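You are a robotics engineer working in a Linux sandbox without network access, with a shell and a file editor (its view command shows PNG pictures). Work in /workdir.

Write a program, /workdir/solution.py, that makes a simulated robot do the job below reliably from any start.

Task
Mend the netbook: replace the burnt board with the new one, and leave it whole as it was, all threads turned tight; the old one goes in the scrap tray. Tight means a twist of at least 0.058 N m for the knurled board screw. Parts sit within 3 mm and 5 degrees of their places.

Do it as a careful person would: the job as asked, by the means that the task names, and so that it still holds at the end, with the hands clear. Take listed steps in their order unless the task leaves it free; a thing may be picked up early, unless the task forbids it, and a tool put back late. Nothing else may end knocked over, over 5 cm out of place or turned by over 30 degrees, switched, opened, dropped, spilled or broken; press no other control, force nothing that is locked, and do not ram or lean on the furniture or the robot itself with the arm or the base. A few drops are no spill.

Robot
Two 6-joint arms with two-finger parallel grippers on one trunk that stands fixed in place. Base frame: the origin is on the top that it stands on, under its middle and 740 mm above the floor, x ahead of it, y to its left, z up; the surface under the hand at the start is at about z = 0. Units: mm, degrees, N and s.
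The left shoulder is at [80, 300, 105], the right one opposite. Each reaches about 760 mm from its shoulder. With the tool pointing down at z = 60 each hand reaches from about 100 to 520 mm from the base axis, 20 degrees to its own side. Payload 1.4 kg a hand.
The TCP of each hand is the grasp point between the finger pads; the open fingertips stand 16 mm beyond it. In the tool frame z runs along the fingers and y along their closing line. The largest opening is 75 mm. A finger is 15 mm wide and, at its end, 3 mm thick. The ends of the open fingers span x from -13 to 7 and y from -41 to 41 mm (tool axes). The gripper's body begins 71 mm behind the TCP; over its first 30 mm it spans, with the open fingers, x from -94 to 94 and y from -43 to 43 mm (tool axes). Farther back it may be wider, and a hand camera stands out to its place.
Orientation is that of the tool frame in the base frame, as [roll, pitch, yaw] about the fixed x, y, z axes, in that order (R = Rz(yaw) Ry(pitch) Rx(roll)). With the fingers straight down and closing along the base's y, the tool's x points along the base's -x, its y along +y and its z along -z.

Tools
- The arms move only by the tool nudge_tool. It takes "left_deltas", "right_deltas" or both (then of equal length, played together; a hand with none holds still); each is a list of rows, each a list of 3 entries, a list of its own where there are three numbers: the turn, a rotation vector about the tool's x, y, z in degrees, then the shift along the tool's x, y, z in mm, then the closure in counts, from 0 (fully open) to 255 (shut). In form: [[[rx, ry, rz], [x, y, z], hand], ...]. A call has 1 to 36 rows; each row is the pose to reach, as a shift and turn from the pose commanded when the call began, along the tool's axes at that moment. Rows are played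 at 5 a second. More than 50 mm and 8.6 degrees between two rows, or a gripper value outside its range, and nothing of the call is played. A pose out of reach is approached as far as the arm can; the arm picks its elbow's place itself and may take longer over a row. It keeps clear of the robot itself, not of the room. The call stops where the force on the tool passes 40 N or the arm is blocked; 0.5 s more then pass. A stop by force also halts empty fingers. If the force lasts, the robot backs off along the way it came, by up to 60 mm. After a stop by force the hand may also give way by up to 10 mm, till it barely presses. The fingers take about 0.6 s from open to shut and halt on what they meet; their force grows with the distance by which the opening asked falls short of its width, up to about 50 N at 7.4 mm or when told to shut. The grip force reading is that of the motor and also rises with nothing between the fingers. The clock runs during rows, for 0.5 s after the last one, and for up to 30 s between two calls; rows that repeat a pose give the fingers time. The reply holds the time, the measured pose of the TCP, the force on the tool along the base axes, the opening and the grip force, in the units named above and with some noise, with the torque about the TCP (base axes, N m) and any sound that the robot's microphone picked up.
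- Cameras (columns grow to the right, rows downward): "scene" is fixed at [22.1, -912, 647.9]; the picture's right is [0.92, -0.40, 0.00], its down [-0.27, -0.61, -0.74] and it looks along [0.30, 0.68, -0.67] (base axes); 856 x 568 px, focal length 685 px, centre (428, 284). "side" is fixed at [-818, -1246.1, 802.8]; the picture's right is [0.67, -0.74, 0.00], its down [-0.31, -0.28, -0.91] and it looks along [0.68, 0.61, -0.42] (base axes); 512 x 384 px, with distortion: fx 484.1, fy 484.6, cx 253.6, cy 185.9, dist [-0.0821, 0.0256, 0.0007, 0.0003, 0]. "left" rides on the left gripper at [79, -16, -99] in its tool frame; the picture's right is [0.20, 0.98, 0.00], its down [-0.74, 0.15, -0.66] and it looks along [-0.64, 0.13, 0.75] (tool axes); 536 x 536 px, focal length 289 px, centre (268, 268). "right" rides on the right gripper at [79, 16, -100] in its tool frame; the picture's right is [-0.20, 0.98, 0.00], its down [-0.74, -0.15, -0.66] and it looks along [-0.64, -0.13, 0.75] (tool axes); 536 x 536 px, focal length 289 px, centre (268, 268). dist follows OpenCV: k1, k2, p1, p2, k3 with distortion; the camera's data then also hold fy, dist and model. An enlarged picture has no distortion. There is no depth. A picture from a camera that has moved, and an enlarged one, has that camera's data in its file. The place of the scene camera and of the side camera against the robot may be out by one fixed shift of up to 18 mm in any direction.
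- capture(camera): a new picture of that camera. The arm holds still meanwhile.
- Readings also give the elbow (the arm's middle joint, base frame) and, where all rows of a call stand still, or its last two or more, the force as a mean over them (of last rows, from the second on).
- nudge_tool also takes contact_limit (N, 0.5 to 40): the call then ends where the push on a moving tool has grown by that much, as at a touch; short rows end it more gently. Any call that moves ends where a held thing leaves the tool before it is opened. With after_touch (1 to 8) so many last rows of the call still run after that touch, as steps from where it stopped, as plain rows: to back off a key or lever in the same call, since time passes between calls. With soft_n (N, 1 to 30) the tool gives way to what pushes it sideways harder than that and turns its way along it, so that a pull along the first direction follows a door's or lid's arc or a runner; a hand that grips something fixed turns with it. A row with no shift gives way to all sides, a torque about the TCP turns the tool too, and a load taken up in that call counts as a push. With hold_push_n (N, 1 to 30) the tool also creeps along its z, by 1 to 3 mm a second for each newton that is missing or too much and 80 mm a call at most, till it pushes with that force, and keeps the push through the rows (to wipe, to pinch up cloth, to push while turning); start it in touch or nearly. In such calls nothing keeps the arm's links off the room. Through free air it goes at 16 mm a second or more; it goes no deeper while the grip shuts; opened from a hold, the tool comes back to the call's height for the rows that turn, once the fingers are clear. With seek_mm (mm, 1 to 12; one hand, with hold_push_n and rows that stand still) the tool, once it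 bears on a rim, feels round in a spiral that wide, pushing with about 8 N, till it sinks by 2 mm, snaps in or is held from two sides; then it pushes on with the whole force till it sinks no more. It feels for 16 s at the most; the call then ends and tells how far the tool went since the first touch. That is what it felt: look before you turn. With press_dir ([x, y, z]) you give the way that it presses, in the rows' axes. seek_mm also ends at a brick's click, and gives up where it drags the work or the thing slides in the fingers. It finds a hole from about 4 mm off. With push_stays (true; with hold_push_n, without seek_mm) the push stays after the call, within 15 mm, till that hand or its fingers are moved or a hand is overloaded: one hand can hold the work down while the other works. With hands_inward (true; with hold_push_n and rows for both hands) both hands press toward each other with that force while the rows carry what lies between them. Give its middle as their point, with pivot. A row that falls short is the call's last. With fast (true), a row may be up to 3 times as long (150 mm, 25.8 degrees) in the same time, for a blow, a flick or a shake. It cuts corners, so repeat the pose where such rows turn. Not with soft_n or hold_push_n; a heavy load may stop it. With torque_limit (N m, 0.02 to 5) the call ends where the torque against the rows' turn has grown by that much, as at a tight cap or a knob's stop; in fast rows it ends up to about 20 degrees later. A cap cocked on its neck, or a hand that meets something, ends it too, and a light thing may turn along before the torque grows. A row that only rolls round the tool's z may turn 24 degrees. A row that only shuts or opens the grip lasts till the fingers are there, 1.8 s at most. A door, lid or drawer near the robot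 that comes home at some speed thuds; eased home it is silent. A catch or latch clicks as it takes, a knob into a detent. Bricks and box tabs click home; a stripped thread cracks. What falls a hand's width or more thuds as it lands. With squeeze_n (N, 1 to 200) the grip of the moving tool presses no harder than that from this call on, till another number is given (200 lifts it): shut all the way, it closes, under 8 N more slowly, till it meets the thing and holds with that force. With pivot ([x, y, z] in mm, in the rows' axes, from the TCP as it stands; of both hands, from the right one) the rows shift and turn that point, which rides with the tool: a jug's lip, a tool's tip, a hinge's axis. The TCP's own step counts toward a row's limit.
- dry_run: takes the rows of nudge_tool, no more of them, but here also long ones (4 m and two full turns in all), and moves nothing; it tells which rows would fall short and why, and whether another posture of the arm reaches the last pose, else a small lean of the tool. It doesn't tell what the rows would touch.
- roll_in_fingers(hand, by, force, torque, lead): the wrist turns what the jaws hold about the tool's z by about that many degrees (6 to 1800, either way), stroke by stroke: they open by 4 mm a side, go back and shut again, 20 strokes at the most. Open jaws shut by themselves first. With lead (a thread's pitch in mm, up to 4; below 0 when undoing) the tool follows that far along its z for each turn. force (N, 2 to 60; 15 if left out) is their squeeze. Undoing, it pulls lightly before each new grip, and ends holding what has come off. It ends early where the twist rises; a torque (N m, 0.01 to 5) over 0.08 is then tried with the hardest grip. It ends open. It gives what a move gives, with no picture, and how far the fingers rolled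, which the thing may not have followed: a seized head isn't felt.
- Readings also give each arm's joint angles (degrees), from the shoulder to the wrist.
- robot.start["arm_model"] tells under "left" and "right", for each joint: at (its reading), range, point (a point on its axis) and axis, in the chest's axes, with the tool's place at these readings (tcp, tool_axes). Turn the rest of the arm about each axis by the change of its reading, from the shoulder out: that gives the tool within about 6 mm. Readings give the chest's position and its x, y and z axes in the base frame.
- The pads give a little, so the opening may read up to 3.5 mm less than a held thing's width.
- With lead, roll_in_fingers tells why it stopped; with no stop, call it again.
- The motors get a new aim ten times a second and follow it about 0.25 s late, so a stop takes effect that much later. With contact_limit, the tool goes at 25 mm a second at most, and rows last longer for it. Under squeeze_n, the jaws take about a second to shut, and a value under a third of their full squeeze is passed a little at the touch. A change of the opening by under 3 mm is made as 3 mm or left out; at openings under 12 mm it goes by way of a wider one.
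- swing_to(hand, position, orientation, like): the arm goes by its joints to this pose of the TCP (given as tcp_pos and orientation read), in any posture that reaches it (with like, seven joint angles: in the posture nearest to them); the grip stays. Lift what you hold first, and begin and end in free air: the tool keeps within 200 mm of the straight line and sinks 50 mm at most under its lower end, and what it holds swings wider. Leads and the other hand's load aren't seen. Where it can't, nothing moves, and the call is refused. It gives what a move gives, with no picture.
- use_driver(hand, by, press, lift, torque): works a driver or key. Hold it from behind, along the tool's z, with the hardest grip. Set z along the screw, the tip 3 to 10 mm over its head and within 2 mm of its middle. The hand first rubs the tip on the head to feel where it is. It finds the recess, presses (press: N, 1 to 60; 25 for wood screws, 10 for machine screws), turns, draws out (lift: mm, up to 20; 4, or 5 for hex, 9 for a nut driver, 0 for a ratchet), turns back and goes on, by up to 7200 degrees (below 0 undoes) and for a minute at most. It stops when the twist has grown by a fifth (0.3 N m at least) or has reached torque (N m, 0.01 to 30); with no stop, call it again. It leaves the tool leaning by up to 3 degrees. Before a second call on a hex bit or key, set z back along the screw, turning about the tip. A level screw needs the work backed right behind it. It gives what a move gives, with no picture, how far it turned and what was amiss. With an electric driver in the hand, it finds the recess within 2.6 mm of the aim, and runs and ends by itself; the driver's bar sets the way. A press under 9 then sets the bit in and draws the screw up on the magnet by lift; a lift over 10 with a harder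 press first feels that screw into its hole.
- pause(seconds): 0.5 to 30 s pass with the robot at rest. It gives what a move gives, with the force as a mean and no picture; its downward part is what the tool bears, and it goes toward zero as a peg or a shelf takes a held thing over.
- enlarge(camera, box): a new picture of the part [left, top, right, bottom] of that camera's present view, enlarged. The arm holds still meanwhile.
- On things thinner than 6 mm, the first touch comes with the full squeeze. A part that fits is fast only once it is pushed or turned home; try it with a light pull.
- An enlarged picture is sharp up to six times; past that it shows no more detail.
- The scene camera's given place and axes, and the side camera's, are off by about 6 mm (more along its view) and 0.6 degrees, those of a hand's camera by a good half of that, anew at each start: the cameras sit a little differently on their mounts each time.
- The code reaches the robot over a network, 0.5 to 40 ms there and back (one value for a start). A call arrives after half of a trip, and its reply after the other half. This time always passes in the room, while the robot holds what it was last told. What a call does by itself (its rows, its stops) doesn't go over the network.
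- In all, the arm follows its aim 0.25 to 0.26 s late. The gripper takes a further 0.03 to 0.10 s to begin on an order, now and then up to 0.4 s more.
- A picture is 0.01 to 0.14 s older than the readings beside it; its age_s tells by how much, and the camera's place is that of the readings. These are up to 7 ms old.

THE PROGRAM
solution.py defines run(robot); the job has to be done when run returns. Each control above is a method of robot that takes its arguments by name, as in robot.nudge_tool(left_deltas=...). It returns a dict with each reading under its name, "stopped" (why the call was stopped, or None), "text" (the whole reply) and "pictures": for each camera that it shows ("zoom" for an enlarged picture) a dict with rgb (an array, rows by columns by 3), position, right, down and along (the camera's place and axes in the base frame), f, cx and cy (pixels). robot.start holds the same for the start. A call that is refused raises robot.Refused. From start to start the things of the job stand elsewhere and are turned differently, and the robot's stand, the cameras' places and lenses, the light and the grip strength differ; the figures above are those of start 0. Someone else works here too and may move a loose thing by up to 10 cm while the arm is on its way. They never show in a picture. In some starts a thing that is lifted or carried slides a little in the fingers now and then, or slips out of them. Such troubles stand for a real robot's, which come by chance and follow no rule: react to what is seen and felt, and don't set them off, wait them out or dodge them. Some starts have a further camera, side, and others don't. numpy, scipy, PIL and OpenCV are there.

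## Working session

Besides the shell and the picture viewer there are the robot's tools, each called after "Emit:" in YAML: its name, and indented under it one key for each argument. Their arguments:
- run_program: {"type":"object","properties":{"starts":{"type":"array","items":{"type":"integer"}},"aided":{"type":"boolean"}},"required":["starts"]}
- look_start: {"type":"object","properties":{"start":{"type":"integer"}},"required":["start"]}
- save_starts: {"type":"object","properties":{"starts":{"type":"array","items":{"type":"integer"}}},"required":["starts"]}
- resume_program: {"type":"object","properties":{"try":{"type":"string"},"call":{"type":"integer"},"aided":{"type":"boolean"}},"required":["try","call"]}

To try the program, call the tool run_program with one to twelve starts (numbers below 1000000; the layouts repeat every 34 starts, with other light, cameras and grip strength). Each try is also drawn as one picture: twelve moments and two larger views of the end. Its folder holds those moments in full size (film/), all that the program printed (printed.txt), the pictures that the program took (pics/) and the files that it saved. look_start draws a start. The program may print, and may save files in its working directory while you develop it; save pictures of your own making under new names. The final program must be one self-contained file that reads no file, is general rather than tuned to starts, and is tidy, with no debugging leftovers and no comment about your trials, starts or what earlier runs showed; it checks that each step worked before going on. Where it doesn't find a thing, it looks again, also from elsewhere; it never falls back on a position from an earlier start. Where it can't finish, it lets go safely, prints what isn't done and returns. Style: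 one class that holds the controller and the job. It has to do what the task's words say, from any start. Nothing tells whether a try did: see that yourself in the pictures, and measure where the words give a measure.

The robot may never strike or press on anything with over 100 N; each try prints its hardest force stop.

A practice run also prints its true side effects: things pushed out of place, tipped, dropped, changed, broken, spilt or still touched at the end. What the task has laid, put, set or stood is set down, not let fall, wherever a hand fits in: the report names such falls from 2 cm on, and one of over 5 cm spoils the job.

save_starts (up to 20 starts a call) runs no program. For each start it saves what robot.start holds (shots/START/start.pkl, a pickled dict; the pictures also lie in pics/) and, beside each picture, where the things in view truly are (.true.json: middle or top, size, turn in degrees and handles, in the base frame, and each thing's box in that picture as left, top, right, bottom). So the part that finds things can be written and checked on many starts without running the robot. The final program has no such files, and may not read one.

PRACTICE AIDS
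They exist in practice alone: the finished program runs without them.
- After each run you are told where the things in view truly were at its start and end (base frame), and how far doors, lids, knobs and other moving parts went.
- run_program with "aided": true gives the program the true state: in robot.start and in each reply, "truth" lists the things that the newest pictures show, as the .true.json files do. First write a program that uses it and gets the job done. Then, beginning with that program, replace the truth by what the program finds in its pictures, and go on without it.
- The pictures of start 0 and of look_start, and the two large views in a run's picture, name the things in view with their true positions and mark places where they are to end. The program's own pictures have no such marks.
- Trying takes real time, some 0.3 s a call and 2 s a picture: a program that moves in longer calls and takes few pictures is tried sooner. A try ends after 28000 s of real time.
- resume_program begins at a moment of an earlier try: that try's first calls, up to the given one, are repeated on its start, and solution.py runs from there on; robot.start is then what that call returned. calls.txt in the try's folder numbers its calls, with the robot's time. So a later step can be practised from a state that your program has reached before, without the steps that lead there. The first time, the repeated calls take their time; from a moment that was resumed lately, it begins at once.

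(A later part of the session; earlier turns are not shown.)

View /workdir/view/m1.jpg

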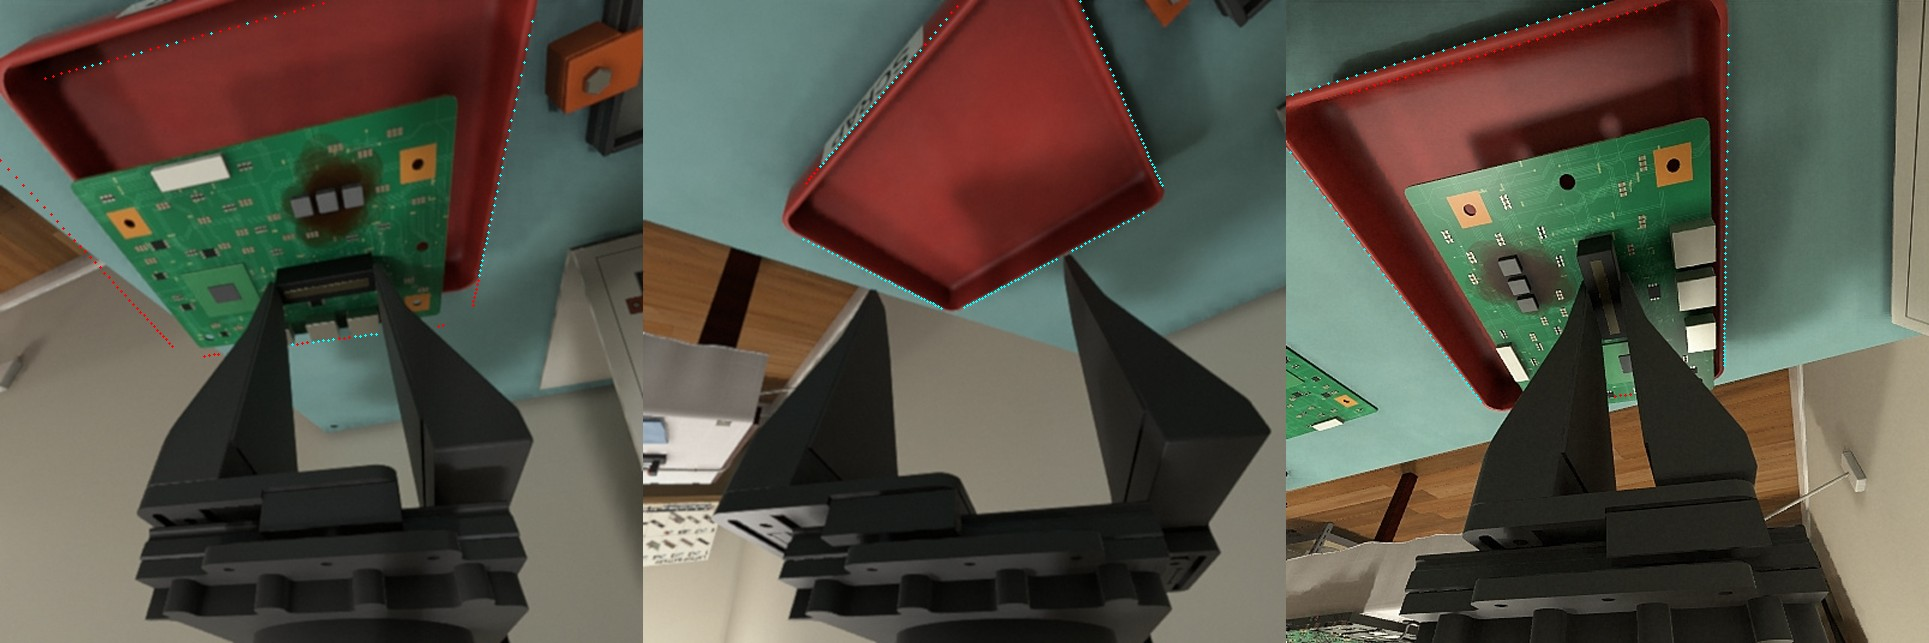

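```bash
cd /workdir; wc -l src/*.py; cat src/a_geometry.py src/b_models.py
```

```text
   76 src/a_geometry.py
  138 src/b_models.py
  175 src/c_vision.py
  229 src/d_control.py
  162 src/e_looking.py
  167 src/f_handling.py
  164 src/g_screws.py
   98 src/h_job.py
 1209 total
"""Replace the burnt main board of a netbook, using the right arm and its hand camera.

All poses are 4 x 4 matrices in the bench frame: its origin lies on the table under the middle of
the clamped netbook, x points at the hinges and z up. Lengths are in mm, angles in degrees.
Things are found by fitting their measured outlines to the edges in the hand camera's pictures.
The same pictures show where the hand truly is, which corrects the arm's readings.
"""
from types import SimpleNamespace

import cv2
import numpy as np
from scipy.optimize import least_squares
from scipy.spatial.transform import Rotation

inv = np.linalg.inv
norm = np.linalg.norm


# ---------------------------------------------------------------------------------- geometry

def rigid(shift=(0, 0, 0), turn=(0, 0, 0)):
    """The pose with this position and this rotation vector."""
    pose = np.eye(4)
    pose[:3, :3] = cv2.Rodrigues(np.radians(np.asarray(turn, float)))[0]
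    pose[:3, 3] = shift
    return pose


def flat(x=0, y=0, z=0, yaw=0):
    return rigid((x, y, z), (0, 0, yaw))


def downward(x, y, z, yaw):
    """A tool pose with the fingers down; at yaw 0 the camera looks along +x."""
    return flat(x, y, z, yaw) @ np.diag([-1.0, 1, -1, 1])


def raised(pose, height):
    return flat(z=height) @ pose


def apply(pose, points):
    return np.asarray(points, float) @ pose[:3, :3].T + pose[:3, 3]


def gap(a, b):
    """The shift and the rotation vector that lead from pose b to pose a, in the outer axes."""
    turn = Rotation.from_matrix(a[:3, :3] @ b[:3, :3].T).as_rotvec(degrees=True)
    return np.r_[a[:3, 3] - b[:3, 3], turn]


def moved(pose, step):
    """The pose after a step such as gap() gives."""
    result = rigid(turn=step[3:]) @ pose
    result[:3, 3] = pose[:3, 3] + step[:3]
    return result


def wrap(angle):
    return (angle + 180) % 360 - 180


def yaw_of(pose):
    return np.degrees(np.arctan2(-pose[0, 1], pose[1, 1]))


def tilt_of(pose):
    return np.degrees(np.arccos(min(1.0, abs(pose[2, 2]))))


def corners(x, y, dx, dy, low, high):
    """The eight corners of an upright block with this middle, size and range of heights."""
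    return np.array([(x + i * dx / 2, y + j * dy / 2, z)
                     for i in (-1, 1) for j in (-1, 1) for z in (low, high)])


# ---------------------------------------------------------------------------------- outlines
# An outline has one row for each edge point: place (3), tangent (3), the mix of red, green and
# blue that is higher inside than outside (3), and from which side the edge can be seen (1).

LIGHT, DARK = (0.33, 0.34, 0.33), (-0.33, -0.34, -0.33)
GREEN, ORANGE, RED = (-0.6, 1, -0.4), (1, -0.5, -0.5), (0.7, -0.7, 0)
PALE, BLACK, LACQUER = (1, 0, 0), (0, -1, 0), (-0.9, 0.7, -0.4)
ANY, FAR, NEAR = 0, 1, -1


def edge_rows(points, tangents, colour, side):
    count = len(points)
    return np.c_[points, np.broadcast_to(tangents, (count, 3)), np.tile((*colour, side), (count, 1))]


def line(colour, start, end, side=ANY, trim=0.0, spacing=1.5):
    start, end = np.array(start, float), np.array(end, float)
    length = norm(end - start)
    count = max(2, int((length - 2 * trim) / spacing))
    along = trim + (np.arange(count) + 0.5) * (length - 2 * trim) / count
    tangent = (end - start) / length
    return edge_rows(start + along[:, None] * tangent, tangent, colour, side)


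def rectangle(colour, x, y, dx, dy, z, side=ANY, trim=0.3, spacing=1.5, omit=()):
    """A level rectangle; omit names sides to leave out, such as '+x'."""
    ring = [(x + i * dx / 2, y + j * dy / 2, z) for i, j in ((1, -1), (1, 1), (-1, 1), (-1, -1), (1, -1))]
    return np.vstack([line(colour, a, b, side, trim, spacing)
                      for a, b, name in zip(ring, ring[1:], ('+x', '+y', '-x', '-y')) if name not in omit])


def circle(colour, x, y, radius, z, side=ANY, spacing=1.5):
    angles = np.linspace(0, 2 * np.pi, max(12, int(2 * np.pi * radius / spacing)), endpoint=False)
    cos, sin = np.cos(angles), np.sin(angles)
    return edge_rows(np.c_[x + radius * cos, y + radius * sin, z + 0 * cos], np.c_[-sin, cos, 0 * cos],
                     colour, side)


def block(colour, x, y, dx, dy, low, high, **options):
    """The silhouette of an upright block: the far edges of its top, the near ones of its foot."""
    return np.vstack([rectangle(colour, x, y, dx, dy, high, FAR, **options),
                      rectangle(colour, x, y, dx, dy, low, NEAR, **options)])


def path(colour, points, **options):
    return np.vstack([line(colour, a, b, **options) for a, b in zip(points, points[1:])])


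def placed(pose, outline):
    return np.c_[apply(pose, outline[:, :3]), outline[:, 3:6] @ pose[:3, :3].T, outline[:, 6:]]


# The silhouette of a finger in the tool frame, with y counted outward from its pad.
FINGER = np.array([(7.1, 19.77, -43.02), (6.76, 7.63, -13.39), (6.54, 2.92, 13.61), (7.27, 1.65, 13.3),
                   (6.16, -0.04, 13.71), (-4.27, 0, 13.87), (-16.72, 0.03, 0.2), (-42.3, 1.81, -27.64)])
FINGER_ROOT = np.array([(-70, 4, -60), (7, 4, -75), (7, 32, -75), (7, 28, -58)])


def finger(points, sign, opening):
    return points * (1, sign, 1) + (0, sign * opening / 2, 0)


def fingers_outline(opening):
    return np.vstack([path(DARK, finger(FINGER, sign, opening)[::sign]) for sign in (-1, 1)])


def pinch(x, y, z, yaw, lean=0):
    """The tool's pose with its fingertips at this point; a lean lowers the camera's side."""
    return (downward(x, y, z + 4 * abs(np.sin(np.radians(lean))), yaw) @ rigid(turn=(0, -lean, 0))
            @ rigid((-0.7, 0, -14.6)))


# ------------------------------------------------------------------------------------ things
# A thing has its origin in the middle of its underside, a screw in the middle of its head's top.
# face: the height of most of its outline. solids: blocks that enclose it. seat: its pose in the
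# netbook. grips: places and yaws of the fingertips, and the width there. push: the force that seats it.

SCREW_HOLES = [(-30, 52, 1.6), (37, 52, 1.6), (-30, -52, 1.6)]
RACK_HOLES = [(0, y, 12) for y in (-30, 0, 30)]
HEAD, SHANK, PITCH, TURNS, TIGHT = 11.7, 6.0, 0.5, 6.0, 0.058

BOARD = dict(
    seat=flat(35, 48, 15), face=1.6, push=0,
    grips=[(8, 13, 3.6, -90, 12), (8, 8, 3.6, 90, 12), (8, 14, 3.6, 0, 40), (8, 14, 3.6, 180, 40)],
    outline=np.vstack(
        [rectangle(LACQUER, 0, 0, 96, 126, 1.6, trim=4, spacing=2.5),
         block(BLACK, 8, 14, 12, 40, 1.6, 12.3, trim=1), rectangle(PALE, 8, 14, 4.1, 34.1, 12.65, spacing=3),
         block(PALE, 42, -18, 12, 16, 1.6, 7.4, omit=['+x'])]
        + [block(PALE, 41, y, 14, 14, 1.6, 7.9, omit=['+x']) for y in (6, 26)]
        + [rectangle(PALE, -24.5, y, 6.9, 6.6, 4.4) for y in (11.9, 20.9, 29.9)]
        + [rectangle(ORANGE, x, y, 11.2, 11.2, 1.7) for x, y, _ in SCREW_HOLES]),
    solids=[corners(0, 0, 96, 126, 0, 1.6), corners(8, 14, 12, 40, 0, 12.6), corners(41, 4, 14, 60, 0, 8)])
COOLER = dict(
    seat=flat(45, -62, 12), face=14, push=30, grips=[(1, 0, 3.5, 0, 52), (1, 0, 3.5, 180, 52)],
    outline=np.vstack(
        [rectangle(LIGHT, 0, 0, 52.2, 52.2, 14, trim=9), circle(DARK, 0, 0, 17.25, 14),
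         circle(LIGHT, 0, 0, 7.85, 13), rectangle(ORANGE, 0, 78, 28.1, 28.1, 8.65),
         rectangle(LIGHT, 0, 78, 34, 10, 9.7)]
        + [rectangle(LIGHT, x, -33.3, 11.2, 10.4, 7.05, trim=2.5, omit=['+y']) for x in (-20, 20)]),
    solids=[corners(5, 0, 64, 52, 0, 15), corners(0, -33, 52, 11, 6, 7), corners(0, 78, 34, 28, 6, 13),
            corners(16, 45, 38, 40, 9, 16)])
BATTERY = dict(
    seat=flat(-55, 10, 10), face=16.3, push=30, grips=[(0, -1, 8, -90, 48), (0, -9, 8, 90, 48)],
    outline=np.vstack(
        [rectangle(LIGHT, -10.77, -14.05, 10.2, 73, 16.2), rectangle(LIGHT, 45.8, 18, 5.6, 18.1, 14.5, spacing=0.7)]),
    solids=[corners(0, 0, 48, 160, 0, 16.4), corners(36, 18, 26, 20, 5, 15)])
SCREW = dict(
    face=0, solids=[corners(0, 0, 10, 10, -HEAD, 0)],
    outline=np.vstack([placed(flat(yaw=yaw), path(DARK, [(0.5, -0.5, 0), (2.5, -0.5, 0), (2.5, 0.5, 0), (0.5, 0.5, 0)],
                                                  trim=0.15, spacing=0.25)) for yaw in (0, 90, 180, 270)]))
RACK = dict(
    face=10, solids=[corners(0, 0, 32, 90, 0, 12)],
    outline=np.vstack([block(ORANGE, 0, 0, 32.2, 90.2, 0, 12, trim=4)]
                      + [circle(DARK, x, y, 1.95, z) for x, y, z in RACK_HOLES]))
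TRAY = dict(
    face=16, solids=[corners(0, 0, 141, 167, 0, 26)],
    outline=np.vstack([rectangle(RED, 0, 0, 140.5, 166.8, 24.6, FAR, trim=12, spacing=3),
                       rectangle(RED, 0, 0, 135, 160, 1, NEAR, trim=12, spacing=3)]))
GUIDE = np.array([(27.7, 83.5), (14.55, 83.5), (14.55, 80.35), (24.55, 80.35), (24.55, 70.35), (27.7, 70.35),
                  (27.7, 83.5)])
CASE = np.vstack(
    [rectangle(GREEN, -8, -80, 21.9, 79.8, 11.7), rectangle(LIGHT, -7.95, -83.9, 18.1, 50.1, 12.2),
     rectangle(LIGHT, 1.07, 0, 175.95, 256, 10.35, FAR, trim=3, spacing=4, omit=['+y']),
     rectangle(DARK, 1.1, 0, 182, 261.8, 15.3, FAR, trim=3, spacing=4, omit=['-y', '+y'])]
    + [path(DARK, [(x, y, z) for x, y in (GUIDE * (i, j) + (-54.75, 9.85))[::i * j]], side=side, trim=0.5)
       for i in (-1, 1) for j in (-1, 1) for z, side in ((14.75, FAR), (10.45, NEAR))]
    + [block(DARK, -72, y, 22, 28, 11.4, 14.15, trim=1.5, omit=['-x', outer]) for y, outer in ((-110, '-y'), (110, '+y'))]
    + [circle(LIGHT, -71.75, y, 8, 15.45) for y in (-109.7, 109.7)]
    + [rectangle(ORANGE, x, y, 19.8, 22, 18.7, FAR, trim=1.5, omit=[inner])
       for x in (-55, 55) for y, inner in ((-136.8, '+y'), (136.8, '-y'))]
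    + [line(ORANGE, (x - 8 * j, 125.8 * j, 18.4), (x + 8 * j, 125.8 * j, 18.4), spacing=0.5)
       for x in (-55, 55) for j in (-1, 1)])
NETBOOK = np.vstack([CASE] + [placed(part['seat'], part['outline']) for part in (BOARD, COOLER, BATTERY)])


def thing(name, model, seated=False):
    return SimpleNamespace(name=name, seated=seated, pose=model['seat'] if seated else None, **model)
```

```bash
cd /workdir; cat src/c_vision.py
```

```text
# ------------------------------------------------------------------------------------ vision

def make_view(picture, camera):
    """A picture with its gradients, its camera's pose and a mask of what is hidden in it."""
    image = cv2.GaussianBlur(np.asarray(picture['rgb'], np.float32), (0, 0), 0.7)
    return SimpleNamespace(
        image=image, camera=camera, f=picture['f'], centre=np.array([picture['cx'], picture['cy']]) - 0.5,
        du=cv2.Scharr(image, -1, 1, 0) / 32, dv=cv2.Scharr(image, -1, 0, 1) / 32,
        hidden=np.zeros(image.shape[:2], np.uint8))


def project(view, points):
    """The pixels and the depths of points."""
    local = apply(inv(view.camera), points)
    depth = np.maximum(local[..., 2], 1.0)
    return view.centre + view.f * local[..., :2] / depth[..., None], depth


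def sample(image, pixels, outside=0):
    grid = np.clip(pixels, -9999, 9999).astype(np.float32).reshape(len(pixels), -1, 2)
    values = cv2.remap(image, grid, None, cv2.INTER_LINEAR, borderValue=(outside,) * 4)
    return values.reshape(pixels.shape[:-1] + image.shape[2:])


def hide(view, points, margin=1.0):
    """Mask the hull of these points, and a margin in mm round it."""
    pixels, depth = project(view, points)
    hull = cv2.convexHull(np.clip(pixels, -9999, 9999).round().astype(np.int32))
    cv2.fillConvexPoly(view.hidden, hull, 255)
    cv2.polylines(view.hidden, [hull], True, 255, max(1, int(2 * margin * view.f / max(depth.max(), 50))))


def behind(view, things):
    """A copy of the view in which these things hide what lies behind them."""
    copy = SimpleNamespace(**vars(view))
    copy.hidden = view.hidden.copy()
    for item in things:
        for solid in item.solids:
            hide(copy, apply(item.pose, solid))
    return copy


def in_sight(view, outline, pose):
    """The rows of an outline that can be seen, with their pixels, outward normals and pixels per mm."""
    points, tangents = apply(pose, outline[:, :3]), outline[:, 3:6] @ pose[:3, :3].T
    pixels, depth = project(view, points)
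    along = project(view, points + 0.1 * tangents)[0] - pixels
    normals = along[:, ::-1] * (-1, 1) / (norm(along, axis=1, keepdims=True) + 1e-9)
    away = np.sum(np.cross(tangents, pose[:3, 2]) * (points - view.camera[:3, 3]), axis=1)
    seen = (depth > 20) & (away * outline[:, 9] >= 0) & (sample(view.hidden, pixels, 255) == 0)
    return outline[seen], pixels[seen], normals[seen], view.f / depth[seen]


def edge_offsets(view, colours, pixels, normals, reach):
    """How many pixels along each normal the best fitting edge lies, and whether there is one."""
    steps = np.arange(-np.ceil(reach.max()) - 1, np.ceil(reach.max()) + 1.1, 0.5)
    probes = pixels[:, None] + steps[:, None] * normals[:, None]
    du, dv = (np.einsum('nsc,nc->ns', sample(g, probes), colours) for g in (view.du, view.dv))
    across = -(du * normals[:, :1] + dv * normals[:, 1:])
    askew = np.abs(du * normals[:, 1:] - dv * normals[:, :1])
    faint = 1.2 + 0.015 * sample(view.image, probes).mean(axis=2)
    peak = ((across >= np.roll(across, 1, 1)) & (across >= np.roll(across, -1, 1)) & (across > faint)
            & (askew < 0.6 * across) & (np.abs(steps) <= reach[:, None]) & (sample(view.hidden, probes, 255) == 0))
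    merit = np.where(peak, np.sqrt(np.abs(across)) * (1 - 0.5 * (steps / reach[:, None]) ** 2), 0)
    rows, best = np.arange(len(pixels)), np.clip(merit.argmax(axis=1), 2, len(steps) - 3)
    before, at, after = (across[rows, best + k] for k in (-2, 0, 2))
    fraction = np.clip(0.5 * (before - after) / np.minimum(before - 2 * at + after, -1e-6), -0.7, 0.7)
    return steps[best] + fraction, peak.any(axis=1)


def fit(view, outline, guess, slack=(2, 1), reach=3.0, pivot=None, detail=0.8):
    """Fit an outline to the picture, starting from a guess of its pose.

    slack is how far the guess may be off (mm and degrees, or all six) about the pivot, reach how
    far an edge is sought at first, and detail how far at last. A seventh unknown is the glare that
    widens what is bright. The result has the pose, the count of points that lie on an edge, and
    their share of those in sight.
    """
    pivot = guess[:3, 3] if pivot is None else pivot
    prior = np.diag(np.r_[np.repeat(slack, 6 // len(slack)), 0.15] ** -2)
    result = SimpleNamespace(pose=guess, count=0, share=0.0)
    step = np.zeros(7)
    for span in [*np.geomspace(reach, detail, 2 + int(2.5 * np.log(reach / detail))), detail]:
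        rows, pixels, normals, scale = in_sight(view, outline, result.pose)
        if len(rows) < 8:
            result.count, result.share = 0, 0.0
            break
        offsets, found = edge_offsets(view, rows[:, 6:9], pixels, normals, np.maximum(span * scale, 1.5))
        edges = pixels + offsets[:, None] * normals
        fuzz = np.maximum(detail / 3.2, 0.5 / scale)
        glare = rows[:, 6:9].sum(axis=1) / scale
        for _ in range(3):
            points = apply(result.pose, rows[:, :3])
            pixels = project(view, points)[0]
            miss = np.sum((edges - pixels) * normals, axis=1) / scale - glare * step[6]
            pull = np.c_[normals, -np.sum(normals * (pixels - view.centre), axis=1) / view.f] @ view.camera[:3, :3].T
            slope = np.c_[pull, np.radians(np.cross(points - pivot - step[:3], pull)), glare]
            spread = np.maximum(fuzz, span / 3)
            weight = found / (spread * (1 + (miss / spread) ** 2)) ** 2
            information = prior + slope.T @ (slope * weight[:, None])
            step += np.linalg.solve(information, slope.T @ (weight * miss) - prior @ step)
            result.pose = rigid(pivot + step[:3], step[3:6]) @ rigid(-pivot) @ guess
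        result.count = int(np.sum(found & (np.abs(miss) < 1.6 * fuzz)))
        result.share = result.count / len(rows)
    return result


def top_view(view, height, middle, radius, cell):
    """The picture as seen from above at this height (rows: x, columns: y), and where it is valid."""
    axis = np.arange(-radius, radius + cell / 2, cell)
    grid = np.stack(np.broadcast_arrays(middle[0] + axis[:, None], middle[1] + axis, height), axis=-1)
    pixels, depth = project(view, grid)
    return sample(view.image, pixels), (depth > 20) & (sample(view.hidden, pixels, 255) == 0)


def candidates(view, outline, z, face, middle, radius, yaws, count=3, cell=2.0):
    """The level poses at height z whose outline best matches the picture, seen from above."""
    pad = int(norm(outline[:, :2], axis=1).max() / cell) + 2
    size = 2 * int(radius / cell) + 1
    image, valid = top_view(view, z + face, middle, (size // 2 + pad) * cell, cell)
    valid = cv2.erode(valid.astype(np.uint8), np.ones((5, 5), np.uint8))
    image = cv2.GaussianBlur(image, (0, 0), 0.7)
    outline = outline[::max(1, len(outline) // 160)]
    colours, colour_of = np.unique(outline[:, 6:9], axis=0, return_inverse=True)
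    maps = []
    for colour in colours:
        channel = image @ colour.astype(np.float32)
        dx, dy = cv2.Scharr(channel, -1, 0, 1) / 32, cv2.Scharr(channel, -1, 1, 0) / 32
        strength = np.hypot(dx, dy)
        strength = valid * np.clip(strength / (2 + 0.04 * image.mean(axis=2)) - 0.3, 0, 1)
        heading = np.arctan2(-dx, dy)
        for k in range(16):
            match = strength * np.maximum(np.cos(heading - k * np.pi / 8), 0) ** 6
            match = cv2.GaussianBlur(cv2.dilate(match.astype(np.float32), np.ones((3, 3))), (0, 0), 0.8)
            maps.append(match - 0.7 * cv2.blur(match, (15, 15)))
    peaks = []
    for yaw in yaws:
        turned = placed(flat(yaw=yaw), outline)
        starts = np.round(turned[:, :2] / cell).astype(int) + pad
        headings = np.round(np.arctan2(turned[:, 4], turned[:, 3]) * 8 / np.pi).astype(int) % 16
        score = np.zeros((size, size), np.float32)
        for (i, j), k in zip(starts, 16 * colour_of.ravel() + headings):
            score += maps[k][i:i + size, j:j + size]
        for _ in range(2):
            i, j = np.unravel_index(score.argmax(), score.shape)
            peaks.append((score[i, j], middle[0] + (i - size // 2) * cell, middle[1] + (j - size // 2) * cell, yaw))
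            score[max(0, i - 6):i + 7, max(0, j - 6):j + 7] = 0
    poses = []
    for _, x, y, yaw in sorted(peaks, reverse=True):
        if len(poses) < count and all(norm(gap(flat(x, y, z, yaw), other)) > 13 for other in poses):
            poses.append(flat(x, y, z, yaw))
    return poses


def tint(colours):
    """Green against red and against blue, which a shadow hardly changes."""
    levels = np.log(colours + 8)
    return levels[..., 1:2] - levels[..., ::2]


def tint_at(view, points):
    """The typical tint at these points; not a number where they are out of sight."""
    pixels = project(view, points)[0]
    pixels = pixels[sample(view.hidden, pixels, 255) == 0]
    return np.median(tint(sample(view.image, pixels)), axis=0) if len(pixels) > 15 else np.full(2, np.nan)


def find_cross(view, guess, radius):
    """The pose of a screw's head near this one, from the cross in its top, or None."""
    local = SimpleNamespace(**{**vars(view), 'camera': inv(guess) @ view.camera})
    fits = [fit(local, SCREW['outline'], pose, (0.4, 0.4, 0.4, 0.01, 0.01, 10), 0.45, detail=0.25)
            for pose in candidates(local, SCREW['outline'], 0, 0, (0, 0), radius, range(-45, 45, 6), 2, 0.18)]
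    best = max(fits, key=lambda found: found.count)
    return guess @ best.pose if best.count > 0.6 * len(SCREW['outline']) else None
```

```bash
cd /workdir; cat src/d_control.py src/e_looking.py
```

```text
# ----------------------------------------------------------------------------- robot and job

MOVING_JOINTS = [0, 1, 3, 4, 5, 6]
WIDEST = 75.0
CRUISE = 64.0
STROKE = 225.0
MAP_RADIUS, MAP_CELL = 480, 4
SEARCH = [(0, 0), (0, 0), (0, 0), (0.9, 0), (-0.9, 0), (0, 0.9), (0, -0.9), (1.8, 0), (-1.8, 0)]


class NetbookRepair:
    """The controller of the right arm, and the job."""

    def __init__(self, robot):
        self.robot = robot
        start = robot.start
        model = start['arm_model']['right']
        chest = rigid(start['chest position'])
        chest[:3, :3] = Rotation.from_matrix(np.transpose(start['chest axes'])).as_matrix()
        axes = np.array(model['axis'])[MOVING_JOINTS] @ chest[:3, :3].T
        self.axes = axes / norm(axes, axis=1, keepdims=True)
        self.anchors = apply(chest, model['point'])[MOVING_JOINTS]
        self.ranges = np.array(model['range'])[MOVING_JOINTS]
        self.home_joints = np.array(model['at'])[MOVING_JOINTS]
        self.home = chest @ self.frame(model['tcp'], model['tool_axes'])
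        self.take(start)
        self.command = self.read
        self.opening = WIDEST
        picture = start['pictures']['right']
        self.lens = {key: picture[key] for key in ('f', 'cx', 'cy')}
        self.mount = inv(self.read) @ self.frame(picture['position'],
                                                 [picture[key] for key in ('right', 'down', 'along')])
        self.base = np.eye(4)
        self.offsets = np.zeros(6)
        self.play = np.zeros(6)
        self.sag = np.zeros(6)
        self.samples = []
        self.table_tint = None
        self.map_middle = None
        self.bare = np.zeros((2 * MAP_RADIUS // MAP_CELL + 1,) * 2, bool)
        self.battery, self.cooler = thing('battery', BATTERY, True), thing('cooler', COOLER, True)
        self.burnt, self.new = thing('burnt board', BOARD, True), thing('new board', BOARD)
        self.parts = [self.battery, self.cooler, self.burnt, self.new]
        self.rack, self.tray = thing('screw rack', RACK), thing('scrap tray', TRAY)
        self.screws = [thing('screw %d' % number, SCREW) for number in (1, 2, 3)]
        self.load, self.grip, self.held_width = None, None, 0

    # ------------------------------------------------------------------------ kinematics

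    @staticmethod
    def frame(position, axes):
        return rigid(position, Rotation.from_matrix(np.transpose(axes)).as_rotvec(degrees=True))

    def chain(self, joints):
        """The tool's pose in the base frame at these joint angles, and its change per degree of each."""
        pose, axes, anchors = np.eye(4), [], []
        for axis, anchor, angle in zip(self.axes, self.anchors, joints - self.home_joints):
            axes.append(pose[:3, :3] @ axis)
            anchors.append(apply(pose, anchor))
            pose = pose @ rigid(anchor, axis * angle) @ rigid(-anchor)
        pose = pose @ self.home
        return pose, np.c_[np.radians(np.cross(axes, pose[:3, 3] - anchors)), axes].T

    def solve(self, pose, seed=None):
        """The joint angles for a tool pose in the base frame, or None where the arm is too short."""
        if seed is None:
            x, y, _ = apply(pose @ inv(self.home), self.anchors[5]) - self.anchors[0]
            swing = np.degrees(np.arctan2(y, x))
            seed = (swing, 20, 90, 70, 90, wrap(swing - yaw_of(pose)))
        joints = np.array(seed, float)
        for _ in range(30):
            reached, slope = self.chain(joints)
            miss = gap(pose, reached)
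            if norm(miss) < 1e-3:
                return joints
            step = np.linalg.solve(slope.T @ slope + 1e-5 * np.eye(6), slope.T @ miss)
            joints += step / max(1, np.abs(step).max() / 20)
        return None

    def joints_for(self, target, seed=None):
        """The readings of the joints at which the hand truly has this pose, or None."""
        joints = self.solve(inv(self.base) @ target, seed)
        return None if joints is None else joints - self.offsets - self.play

    def freedom(self, target):
        """How many degrees the joint that is nearest to its end has left at this pose."""
        joints = self.joints_for(target)
        if joints is None:
            return -90.0
        return min(np.min(joints - self.ranges[:, 0]), np.min(self.ranges[:, 1] - joints), joints[2] - 25)

    @property
    def hand(self):
        """The true pose of the tool."""
        return self.base @ self.chain(self.joints + self.offsets + self.play)[0]

    @property
    def shoulder(self):
        return apply(self.base, self.anchors[0])[:2]

    def bearing(self, point):
        x, y = point[:2] - self.shoulder
        return np.degrees(np.arctan2(y, x))

    def learn(self, hand):
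        """Take in that the tool truly has this pose: refit the joints' zeros and the robot's place."""
        if all(norm(self.joints - joints) > 6 for joints, _ in self.samples):
            self.samples.append((self.joints, hand))
            trust = np.array([2, 2, 3, 6, 6, 6.0])
            prior = np.c_[np.diag([1, 1, 0.7, 0.3, 0.5, 0.5]), np.zeros((6, 4))]
            for _ in range(3):
                slopes, misses = [prior], [-prior[:, :6] @ self.offsets]
                for joints, seen in self.samples:
                    pose, slope = self.chain(joints + self.offsets)
                    slopes.append(trust[:, None] * np.c_[slope, np.eye(6, 3), slope[:, 0]])
                    misses.append(trust * gap(inv(self.base) @ seen, pose))
                step = np.linalg.lstsq(np.vstack(slopes), np.concatenate(misses), rcond=None)[0]
                self.offsets = self.offsets + step[:6]
                self.base = (self.base @ rigid(self.anchors[0] + step[6:9], self.axes[0] * step[9])
                             @ rigid(-self.anchors[0]))
        self.settle(hand)

    def settle(self, hand):
        """Put what the arm's model doesn't explain of this true pose down to the play in its gears."""
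        joints = self.solve(inv(self.base) @ hand, self.joints)
        if joints is not None:
            self.play = joints - self.joints - self.offsets

    # ---------------------------------------------------------------------------- motion

    def take(self, reply):
        self.reply = reply
        turn = Rotation.from_euler('xyz', reply['right_orientation'], degrees=True).as_rotvec(degrees=True)
        self.read = rigid(reply['right_tcp_pos'], turn)
        angles = np.array(reply['right_joint angles'])[MOVING_JOINTS]
        joints = self.solve(self.read, angles)
        self.joints = angles if joints is None else joints
        self.width = reply['right_width']
        self.upthrust = reply['right_contact_force'][2]

    def send(self, poses, **limits):
        """Play these poses of the readings' frame as rows. A lost load is an error, and so is a stop
        unless a torque limit asks for it."""
        closure = int(round(255 * (1 - self.opening / WIDEST)))
        for first in range(0, len(poses), 36):
            batch = poses[first:first + 36]
            steps = [gap(inv(self.command) @ pose, np.eye(4)).round(3).tolist() for pose in batch]
            self.take(self.robot.nudge_tool(right_deltas=[[s[3:], s[:3], closure] for s in steps], **limits))
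            stop = self.reply['stopped'] or next((key for key in self.reply if 'out of reach' in key), None)
            self.command = self.read if stop else batch[-1]
            if self.load:
                self.load.pose = self.hand @ self.grip
                if self.width < self.held_width - 3:
                    lost, self.load = self.load, None
                    raise RuntimeError('the %s slipped out of the fingers' % lost.name)
            if stop and 'torque_limit' not in limits:
                raise RuntimeError(stop)

    @property
    def lag(self):
        """By how much each joint trails its command."""
        joints = self.solve(self.command, self.joints)
        return self.sag if joints is None else joints - self.joints

    @staticmethod
    def straight(start, end, stride):
        step = gap(end, start)
        count = int(max(norm(step[:3]) / stride, norm(step[3:]) / 7)) + 1
        return [moved(start, step * k / count) for k in range(1, count + 1)]

    def aim_for(self, target, lead=0):
        """The pose to command so that the hand truly gets to the target."""
        joints = self.joints_for(target)
        if joints is None:
            raise RuntimeError('a pose is out of reach')
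        return self.chain(np.clip(joints + self.sag + lead, *self.ranges.T))[0]

    def move(self, target, stride=10.0):
        """Go in a straight line, at most a stride in each row."""
        self.send(self.straight(self.command, self.aim_for(target), stride))

    def creep(self, target):
        """Make a small correction, leading each joint by what its friction holds it back."""
        needed = self.solve(self.aim_for(target), self.joints) - self.sag - self.joints
        drag = self.lag - self.sag
        lead = np.where(drag * needed > 0, drag, 0.55 * drag)
        self.send(self.straight(self.command, self.aim_for(target, np.clip(lead, -1.5, 1.5)), 12))

    def drawn_in(self, joints):
        """The commanded pose at these joints, pulled back until the hand is clear of the leaflet."""
        pose = self.chain(joints)[0]
        wrist = apply(self.base @ pose @ inv(self.home), self.anchors[5])[:2] - self.shoulder
        excess = max(0, 1 - (75 - self.shoulder[0]) / max(wrist[0], 1))
        return inv(self.base) @ flat(*-excess * wrist) @ self.base @ pose

    def travel(self, target):
        """Go up to a safe height, swing over by the joints, and come down to the target."""
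        up = self.aim_for(raised(self.hand, max(0, CRUISE - self.hand[2, 3])))
        self.play = np.zeros(6)
        over = self.aim_for(raised(target, max(0, CRUISE - target[2, 3])))
        first, last = self.solve(up), self.solve(over)
        turn = np.abs(last - first)
        count = int(max(turn[0] / 5, turn[1:5].max() / 6, abs(np.dot(last - first, [1, 0, 0, 0, 0, -1])) / 6.5)) + 1
        swing = [self.drawn_in(joints) if self.samples and turn[0] > 20 else self.chain(joints)[0]
                 for joints in np.linspace(first, last, count + 1)]
        rows = self.straight(self.command, up, 12)
        for pose, stride in [(pose, 40) for pose in swing] + [(over, 25), (self.aim_for(target), 12)]:
            if norm(gap(pose, rows[-1])) > 0.01:
                rows += self.straight(rows[-1], pose, stride)
        self.send(rows + rows[-1:])
        self.sag += 0.15 * (self.lag - self.sag)

    def press(self, push, depth):
        """Go straight down, by depth at the most, until the tool pushes this hard. Tells whether a catch took."""
        floor, idle = self.hand[2, 3] - depth, np.clip(self.upthrust, 0, 4) + 1
        while (self.upthrust < idle + push and self.hand[2, 3] > floor
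               and self.read[2, 3] - self.command[2, 3] < 5 + push):
            self.send([raised(self.command, -1.5)])
            if any(sound in (self.reply.get('heard') or '') for sound in ('snap', 'click')):
                return True
        return False

    def relax(self):
        self.send(self.straight(self.command, self.chain(self.joints + self.sag)[0], 10))

    def fingers(self, opening, **limits):
        self.opening = opening
        self.send([self.command], **limits)

    # --------------------------------------------------------------------------- looking

    def look(self, at=None, zoom=1.0):
        """A picture from the hand, whole or enlarged round a point, with the gripper masked."""
        hand = self.hand
        if at is None:
            picture = self.robot.capture(camera='right')['pictures']['right']
        else:
            half = np.array([self.lens['cx'], self.lens['cy']])
            local = apply(inv(hand @ self.mount), at)
            middle = np.clip(half + self.lens['f'] * local[:2] / local[2], half / zoom, 2 * half - half / zoom)
            box = np.r_[middle - half / zoom, middle + half / zoom].round().astype(int).tolist()
            picture = self.robot.enlarge(camera='right', box=box)['pictures']['zoom']
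        view = make_view(picture, hand @ self.mount)
        for sign in (-1, 1):
            for part in (FINGER[1:7], np.vstack([FINGER[[0, 1, 6, 7]], FINGER_ROOT])):
                hide(view, apply(hand, finger(part, sign, self.width)))
        hide(view, apply(hand, corners(-43, 0, 104, 130, -95, -69)))
        return view

    def look_at(self, x, y, turn=0, distance=110):
        """Go to where this place on the table is in plain view, and take a picture; None if out of reach."""
        for lean in (0, 10, -10, 20, -20, 30, 40):
            pose = (downward(x, y, 0, self.bearing((x, y)) + turn) @ rigid(turn=(0, -lean, 0))
                    @ rigid((-10, 0, -distance)))
            if self.freedom(pose) > 3 and (pose[0, 3] < 100 or lean >= 30 and pose[0, 3] < 170):
                self.travel(pose)
                if self.opening < WIDEST and not self.load:
                    self.fingers(WIDEST)
                view = self.look()
                self.update_map(view)
                return view
        return None

    def calibrate_camera(self):
        """Find how the camera sits on the hand, from the outline of the open fingers."""
        view = self.look(apply(self.hand, (0, 0, -10)), 1.6)
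        view.camera = self.mount
        view.hidden[:] = 0
        outline, _, normals, _ = in_sight(view, fingers_outline(self.width), np.eye(4))
        shade = cv2.GaussianBlur(np.log(view.image.mean(axis=2) + 10), (0, 0), 2)
        shifts = np.mgrid[-15:15.1:1.5, -9:9.1:1.5, -15:15.1:1.5].reshape(3, -1).T
        pixels = project(view, outline[:, :3] + shifts[:, None])[0]
        contrast = sample(shade, pixels + 5 * normals) - sample(shade, pixels - 5 * normals)
        shift = shifts[np.clip(contrast, -0.5, 0.5).mean(axis=1).argmax()]
        found = fit(view, fingers_outline(self.width), rigid(shift), (10, 0.4), 3, self.mount[:3, 3])
        if found.share > 0.8:
            self.mount = inv(found.pose) @ self.mount
        return found.share > 0.8

    def take_bearings(self, view, landmark=None, slack=(1.5, 0.7), reach=4):
        """Correct the hand's pose, and the view's, by the netbook or by another fixed thing."""
        if landmark:
            outline = placed(landmark.pose, landmark.outline)
        else:
            seated = [part for part in self.parts if part.seated]
            outline = np.vstack([in_sight(behind(view, seated), CASE, np.eye(4))[0]]
                                + [placed(part.pose, part.outline) for part in seated])
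        for scale in (1, 2.5):
            found = fit(view, outline, np.eye(4), np.multiply(slack, scale), reach * scale, self.hand[:3, 3])
            if found.share > 0.5 and found.count > 40:
                (self.learn if found.count > 350 else self.settle)(inv(found.pose) @ self.hand)
                view.camera = self.hand @ self.mount
                return
        raise RuntimeError('the %s is not seen where it should be' % (landmark.name if landmark else 'netbook'))

    def refit(self, view, item):
        """Correct the pose of a thing that is near where it was last seen."""
        for slack, reach in (((2, 1.5), 4), ((6, 6), 10)):
            found = fit(view, item.outline, item.pose, slack, reach, detail=2 if item is self.tray else 0.8)
            if found.share > 0.55 and found.count > 30:
                item.pose = found.pose
                return
        raise RuntimeError('the %s is not where it was last seen' % item.name)

    def observe(self, item=None, landmark=None):
        """Take a picture, and correct by it the poses of the hand, of its load and of this thing."""
        view = self.look(apply(landmark.pose, (0, 0, landmark.face)), 2.3) if landmark else self.look()
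        view = behind(view, [screw for screw in self.screws if screw.pose is not None])
        if self.load:
            if hasattr(self.load, 'seat'):
                self.refit(view, self.load)
                self.grip = inv(self.hand) @ self.load.pose
            view = behind(view, [self.load])
        if landmark or np.all(np.abs(self.hand[:2, 3]) < (90, 130)):
            self.take_bearings(view, landmark)
        if self.load:
            self.load.pose = self.hand @ self.grip
        if item:
            self.refit(view, item)
        return view

    def spot(self, view, item, middle):
        """Seek a thing anywhere near this middle in the picture. Tells whether it is there."""
        count, cell, detail = (10, 5, 2) if item is self.tray else (3, 2, 0.8)
        if hasattr(item, 'seat'):
            heights, yaws, slack = (0, 11, 22), range(-180, 180, 4), (6, 5)
        else:
            heights, yaws, slack = (0,), range(-90, 90, 4), (8, 8, 2, 1, 1, 6)
        guesses = [pose for z in heights
                   for pose in candidates(view, item.outline, z, item.face, middle, 220, yaws, count, cell)]
        fits = [fit(view, item.outline, pose, slack, 4 + 2 * cell, detail=detail)
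                for pose in guesses + [item.pose] * (item.pose is not None)]
        fits = [fit(view, item.outline, found.pose, slack, 2 * cell, detail=detail)
                for found in fits if found.share > 0.25]
        for found in sorted(fits, key=lambda found: -found.count):
            if (found.share > 0.6 and found.count > 0.25 * len(item.outline) and -12 < found.pose[2, 3] < 40
                    and self.looks_like(view, item, found.pose)):
                item.pose = found.pose
                return True
        return False

    def looks_like(self, view, item, pose):
        """The tray is red, and round its three power chips the burnt board is brown, the new one green."""
        if item is self.tray:
            against_red, against_blue = tint_at(view, apply(pose, rectangle(RED, 0, 0, 124, 150, 14)[:, :3]))
            return against_red < -0.5 and against_blue < 0.4
        if item is self.new or item is self.burnt:
            green = tint_at(view, apply(pose, [(x, y, 1.6) for x in (-33, -16) for y in range(15, 28)]))[0]
            return green > 0.25 if item is self.new else green < 0.25
        return True

    def lookouts(self):
        """Places all round the arm from which the whole work area is seen, the near ones first."""
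        polar = [(250, -100), (250, -60), (400, -50), (230, 25), (250, 65), (390, 50), (430, 30), (540, 35),
                 (300, -10), (390, -80), (520, -35), (520, 55)]
        return [self.shoulder + radius * flat(yaw=angle)[:2, 0] for radius, angle in polar]

    def find(self, item):
        """Look for a thing where it was last seen, then everywhere, and end with it in plain view."""
        for turn in (0, 50, -50):
            for place in ([] if item.pose is None else [item.pose[:2, 3]]) + self.lookouts():
                view = self.look_at(*place, turn)
                if view and self.spot(view, item, place):
                    if norm(item.pose[:2, 3] - place) < 50:
                        return
                    view = self.look_at(*item.pose[:2, 3], turn)
                    if not view or self.spot(view, item, item.pose[:2, 3]):
                        return
        raise RuntimeError('the %s is nowhere to be seen' % item.name)

    def update_map(self, view):
        """Note where the picture shows bare table."""
        image, valid = top_view(view, 0, self.map_middle, MAP_RADIUS, MAP_CELL)
        bare = valid & (norm(tint(image) - self.table_tint, axis=2) < 0.2)
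        cells = np.moveaxis(np.indices(bare.shape), 0, 2) * MAP_CELL - MAP_RADIUS + self.map_middle
        slant = norm(cells - view.camera[:2, 3], axis=2) / view.camera[2, 3]
        self.bare = np.where(valid & (slant < 0.7), bare, self.bare | bare & (slant < 1.6))

    def room_for(self, part, poses):
        """How far from anything else the points of the part would lie at each of these poses."""
        bare = cv2.medianBlur(self.bare.astype(np.uint8), 3)
        for item in self.parts + [self.rack, self.tray]:
            if item is not part and item.pose is not None:
                cells = (apply(item.pose, np.vstack(item.solids))[:, :2] - self.map_middle + MAP_RADIUS) / MAP_CELL
                cv2.fillConvexPoly(bare, cv2.convexHull(cells[:, ::-1].round().astype(np.int32)), 0)
        room = MAP_CELL * cv2.distanceTransform(bare, cv2.DIST_L2, 5)
        points = np.vstack([np.mgrid[low[0]:high[0]:5j, low[1]:high[1]:8j, 0:1].reshape(3, -1).T
                            for low, high in (solid[[0, -1]] for solid in part.solids)])
        cells = (np.array([apply(pose, points)[:, :2] for pose in poses]) - self.map_middle + MAP_RADIUS) / MAP_CELL
        return sample(room, cells[..., ::-1])
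```

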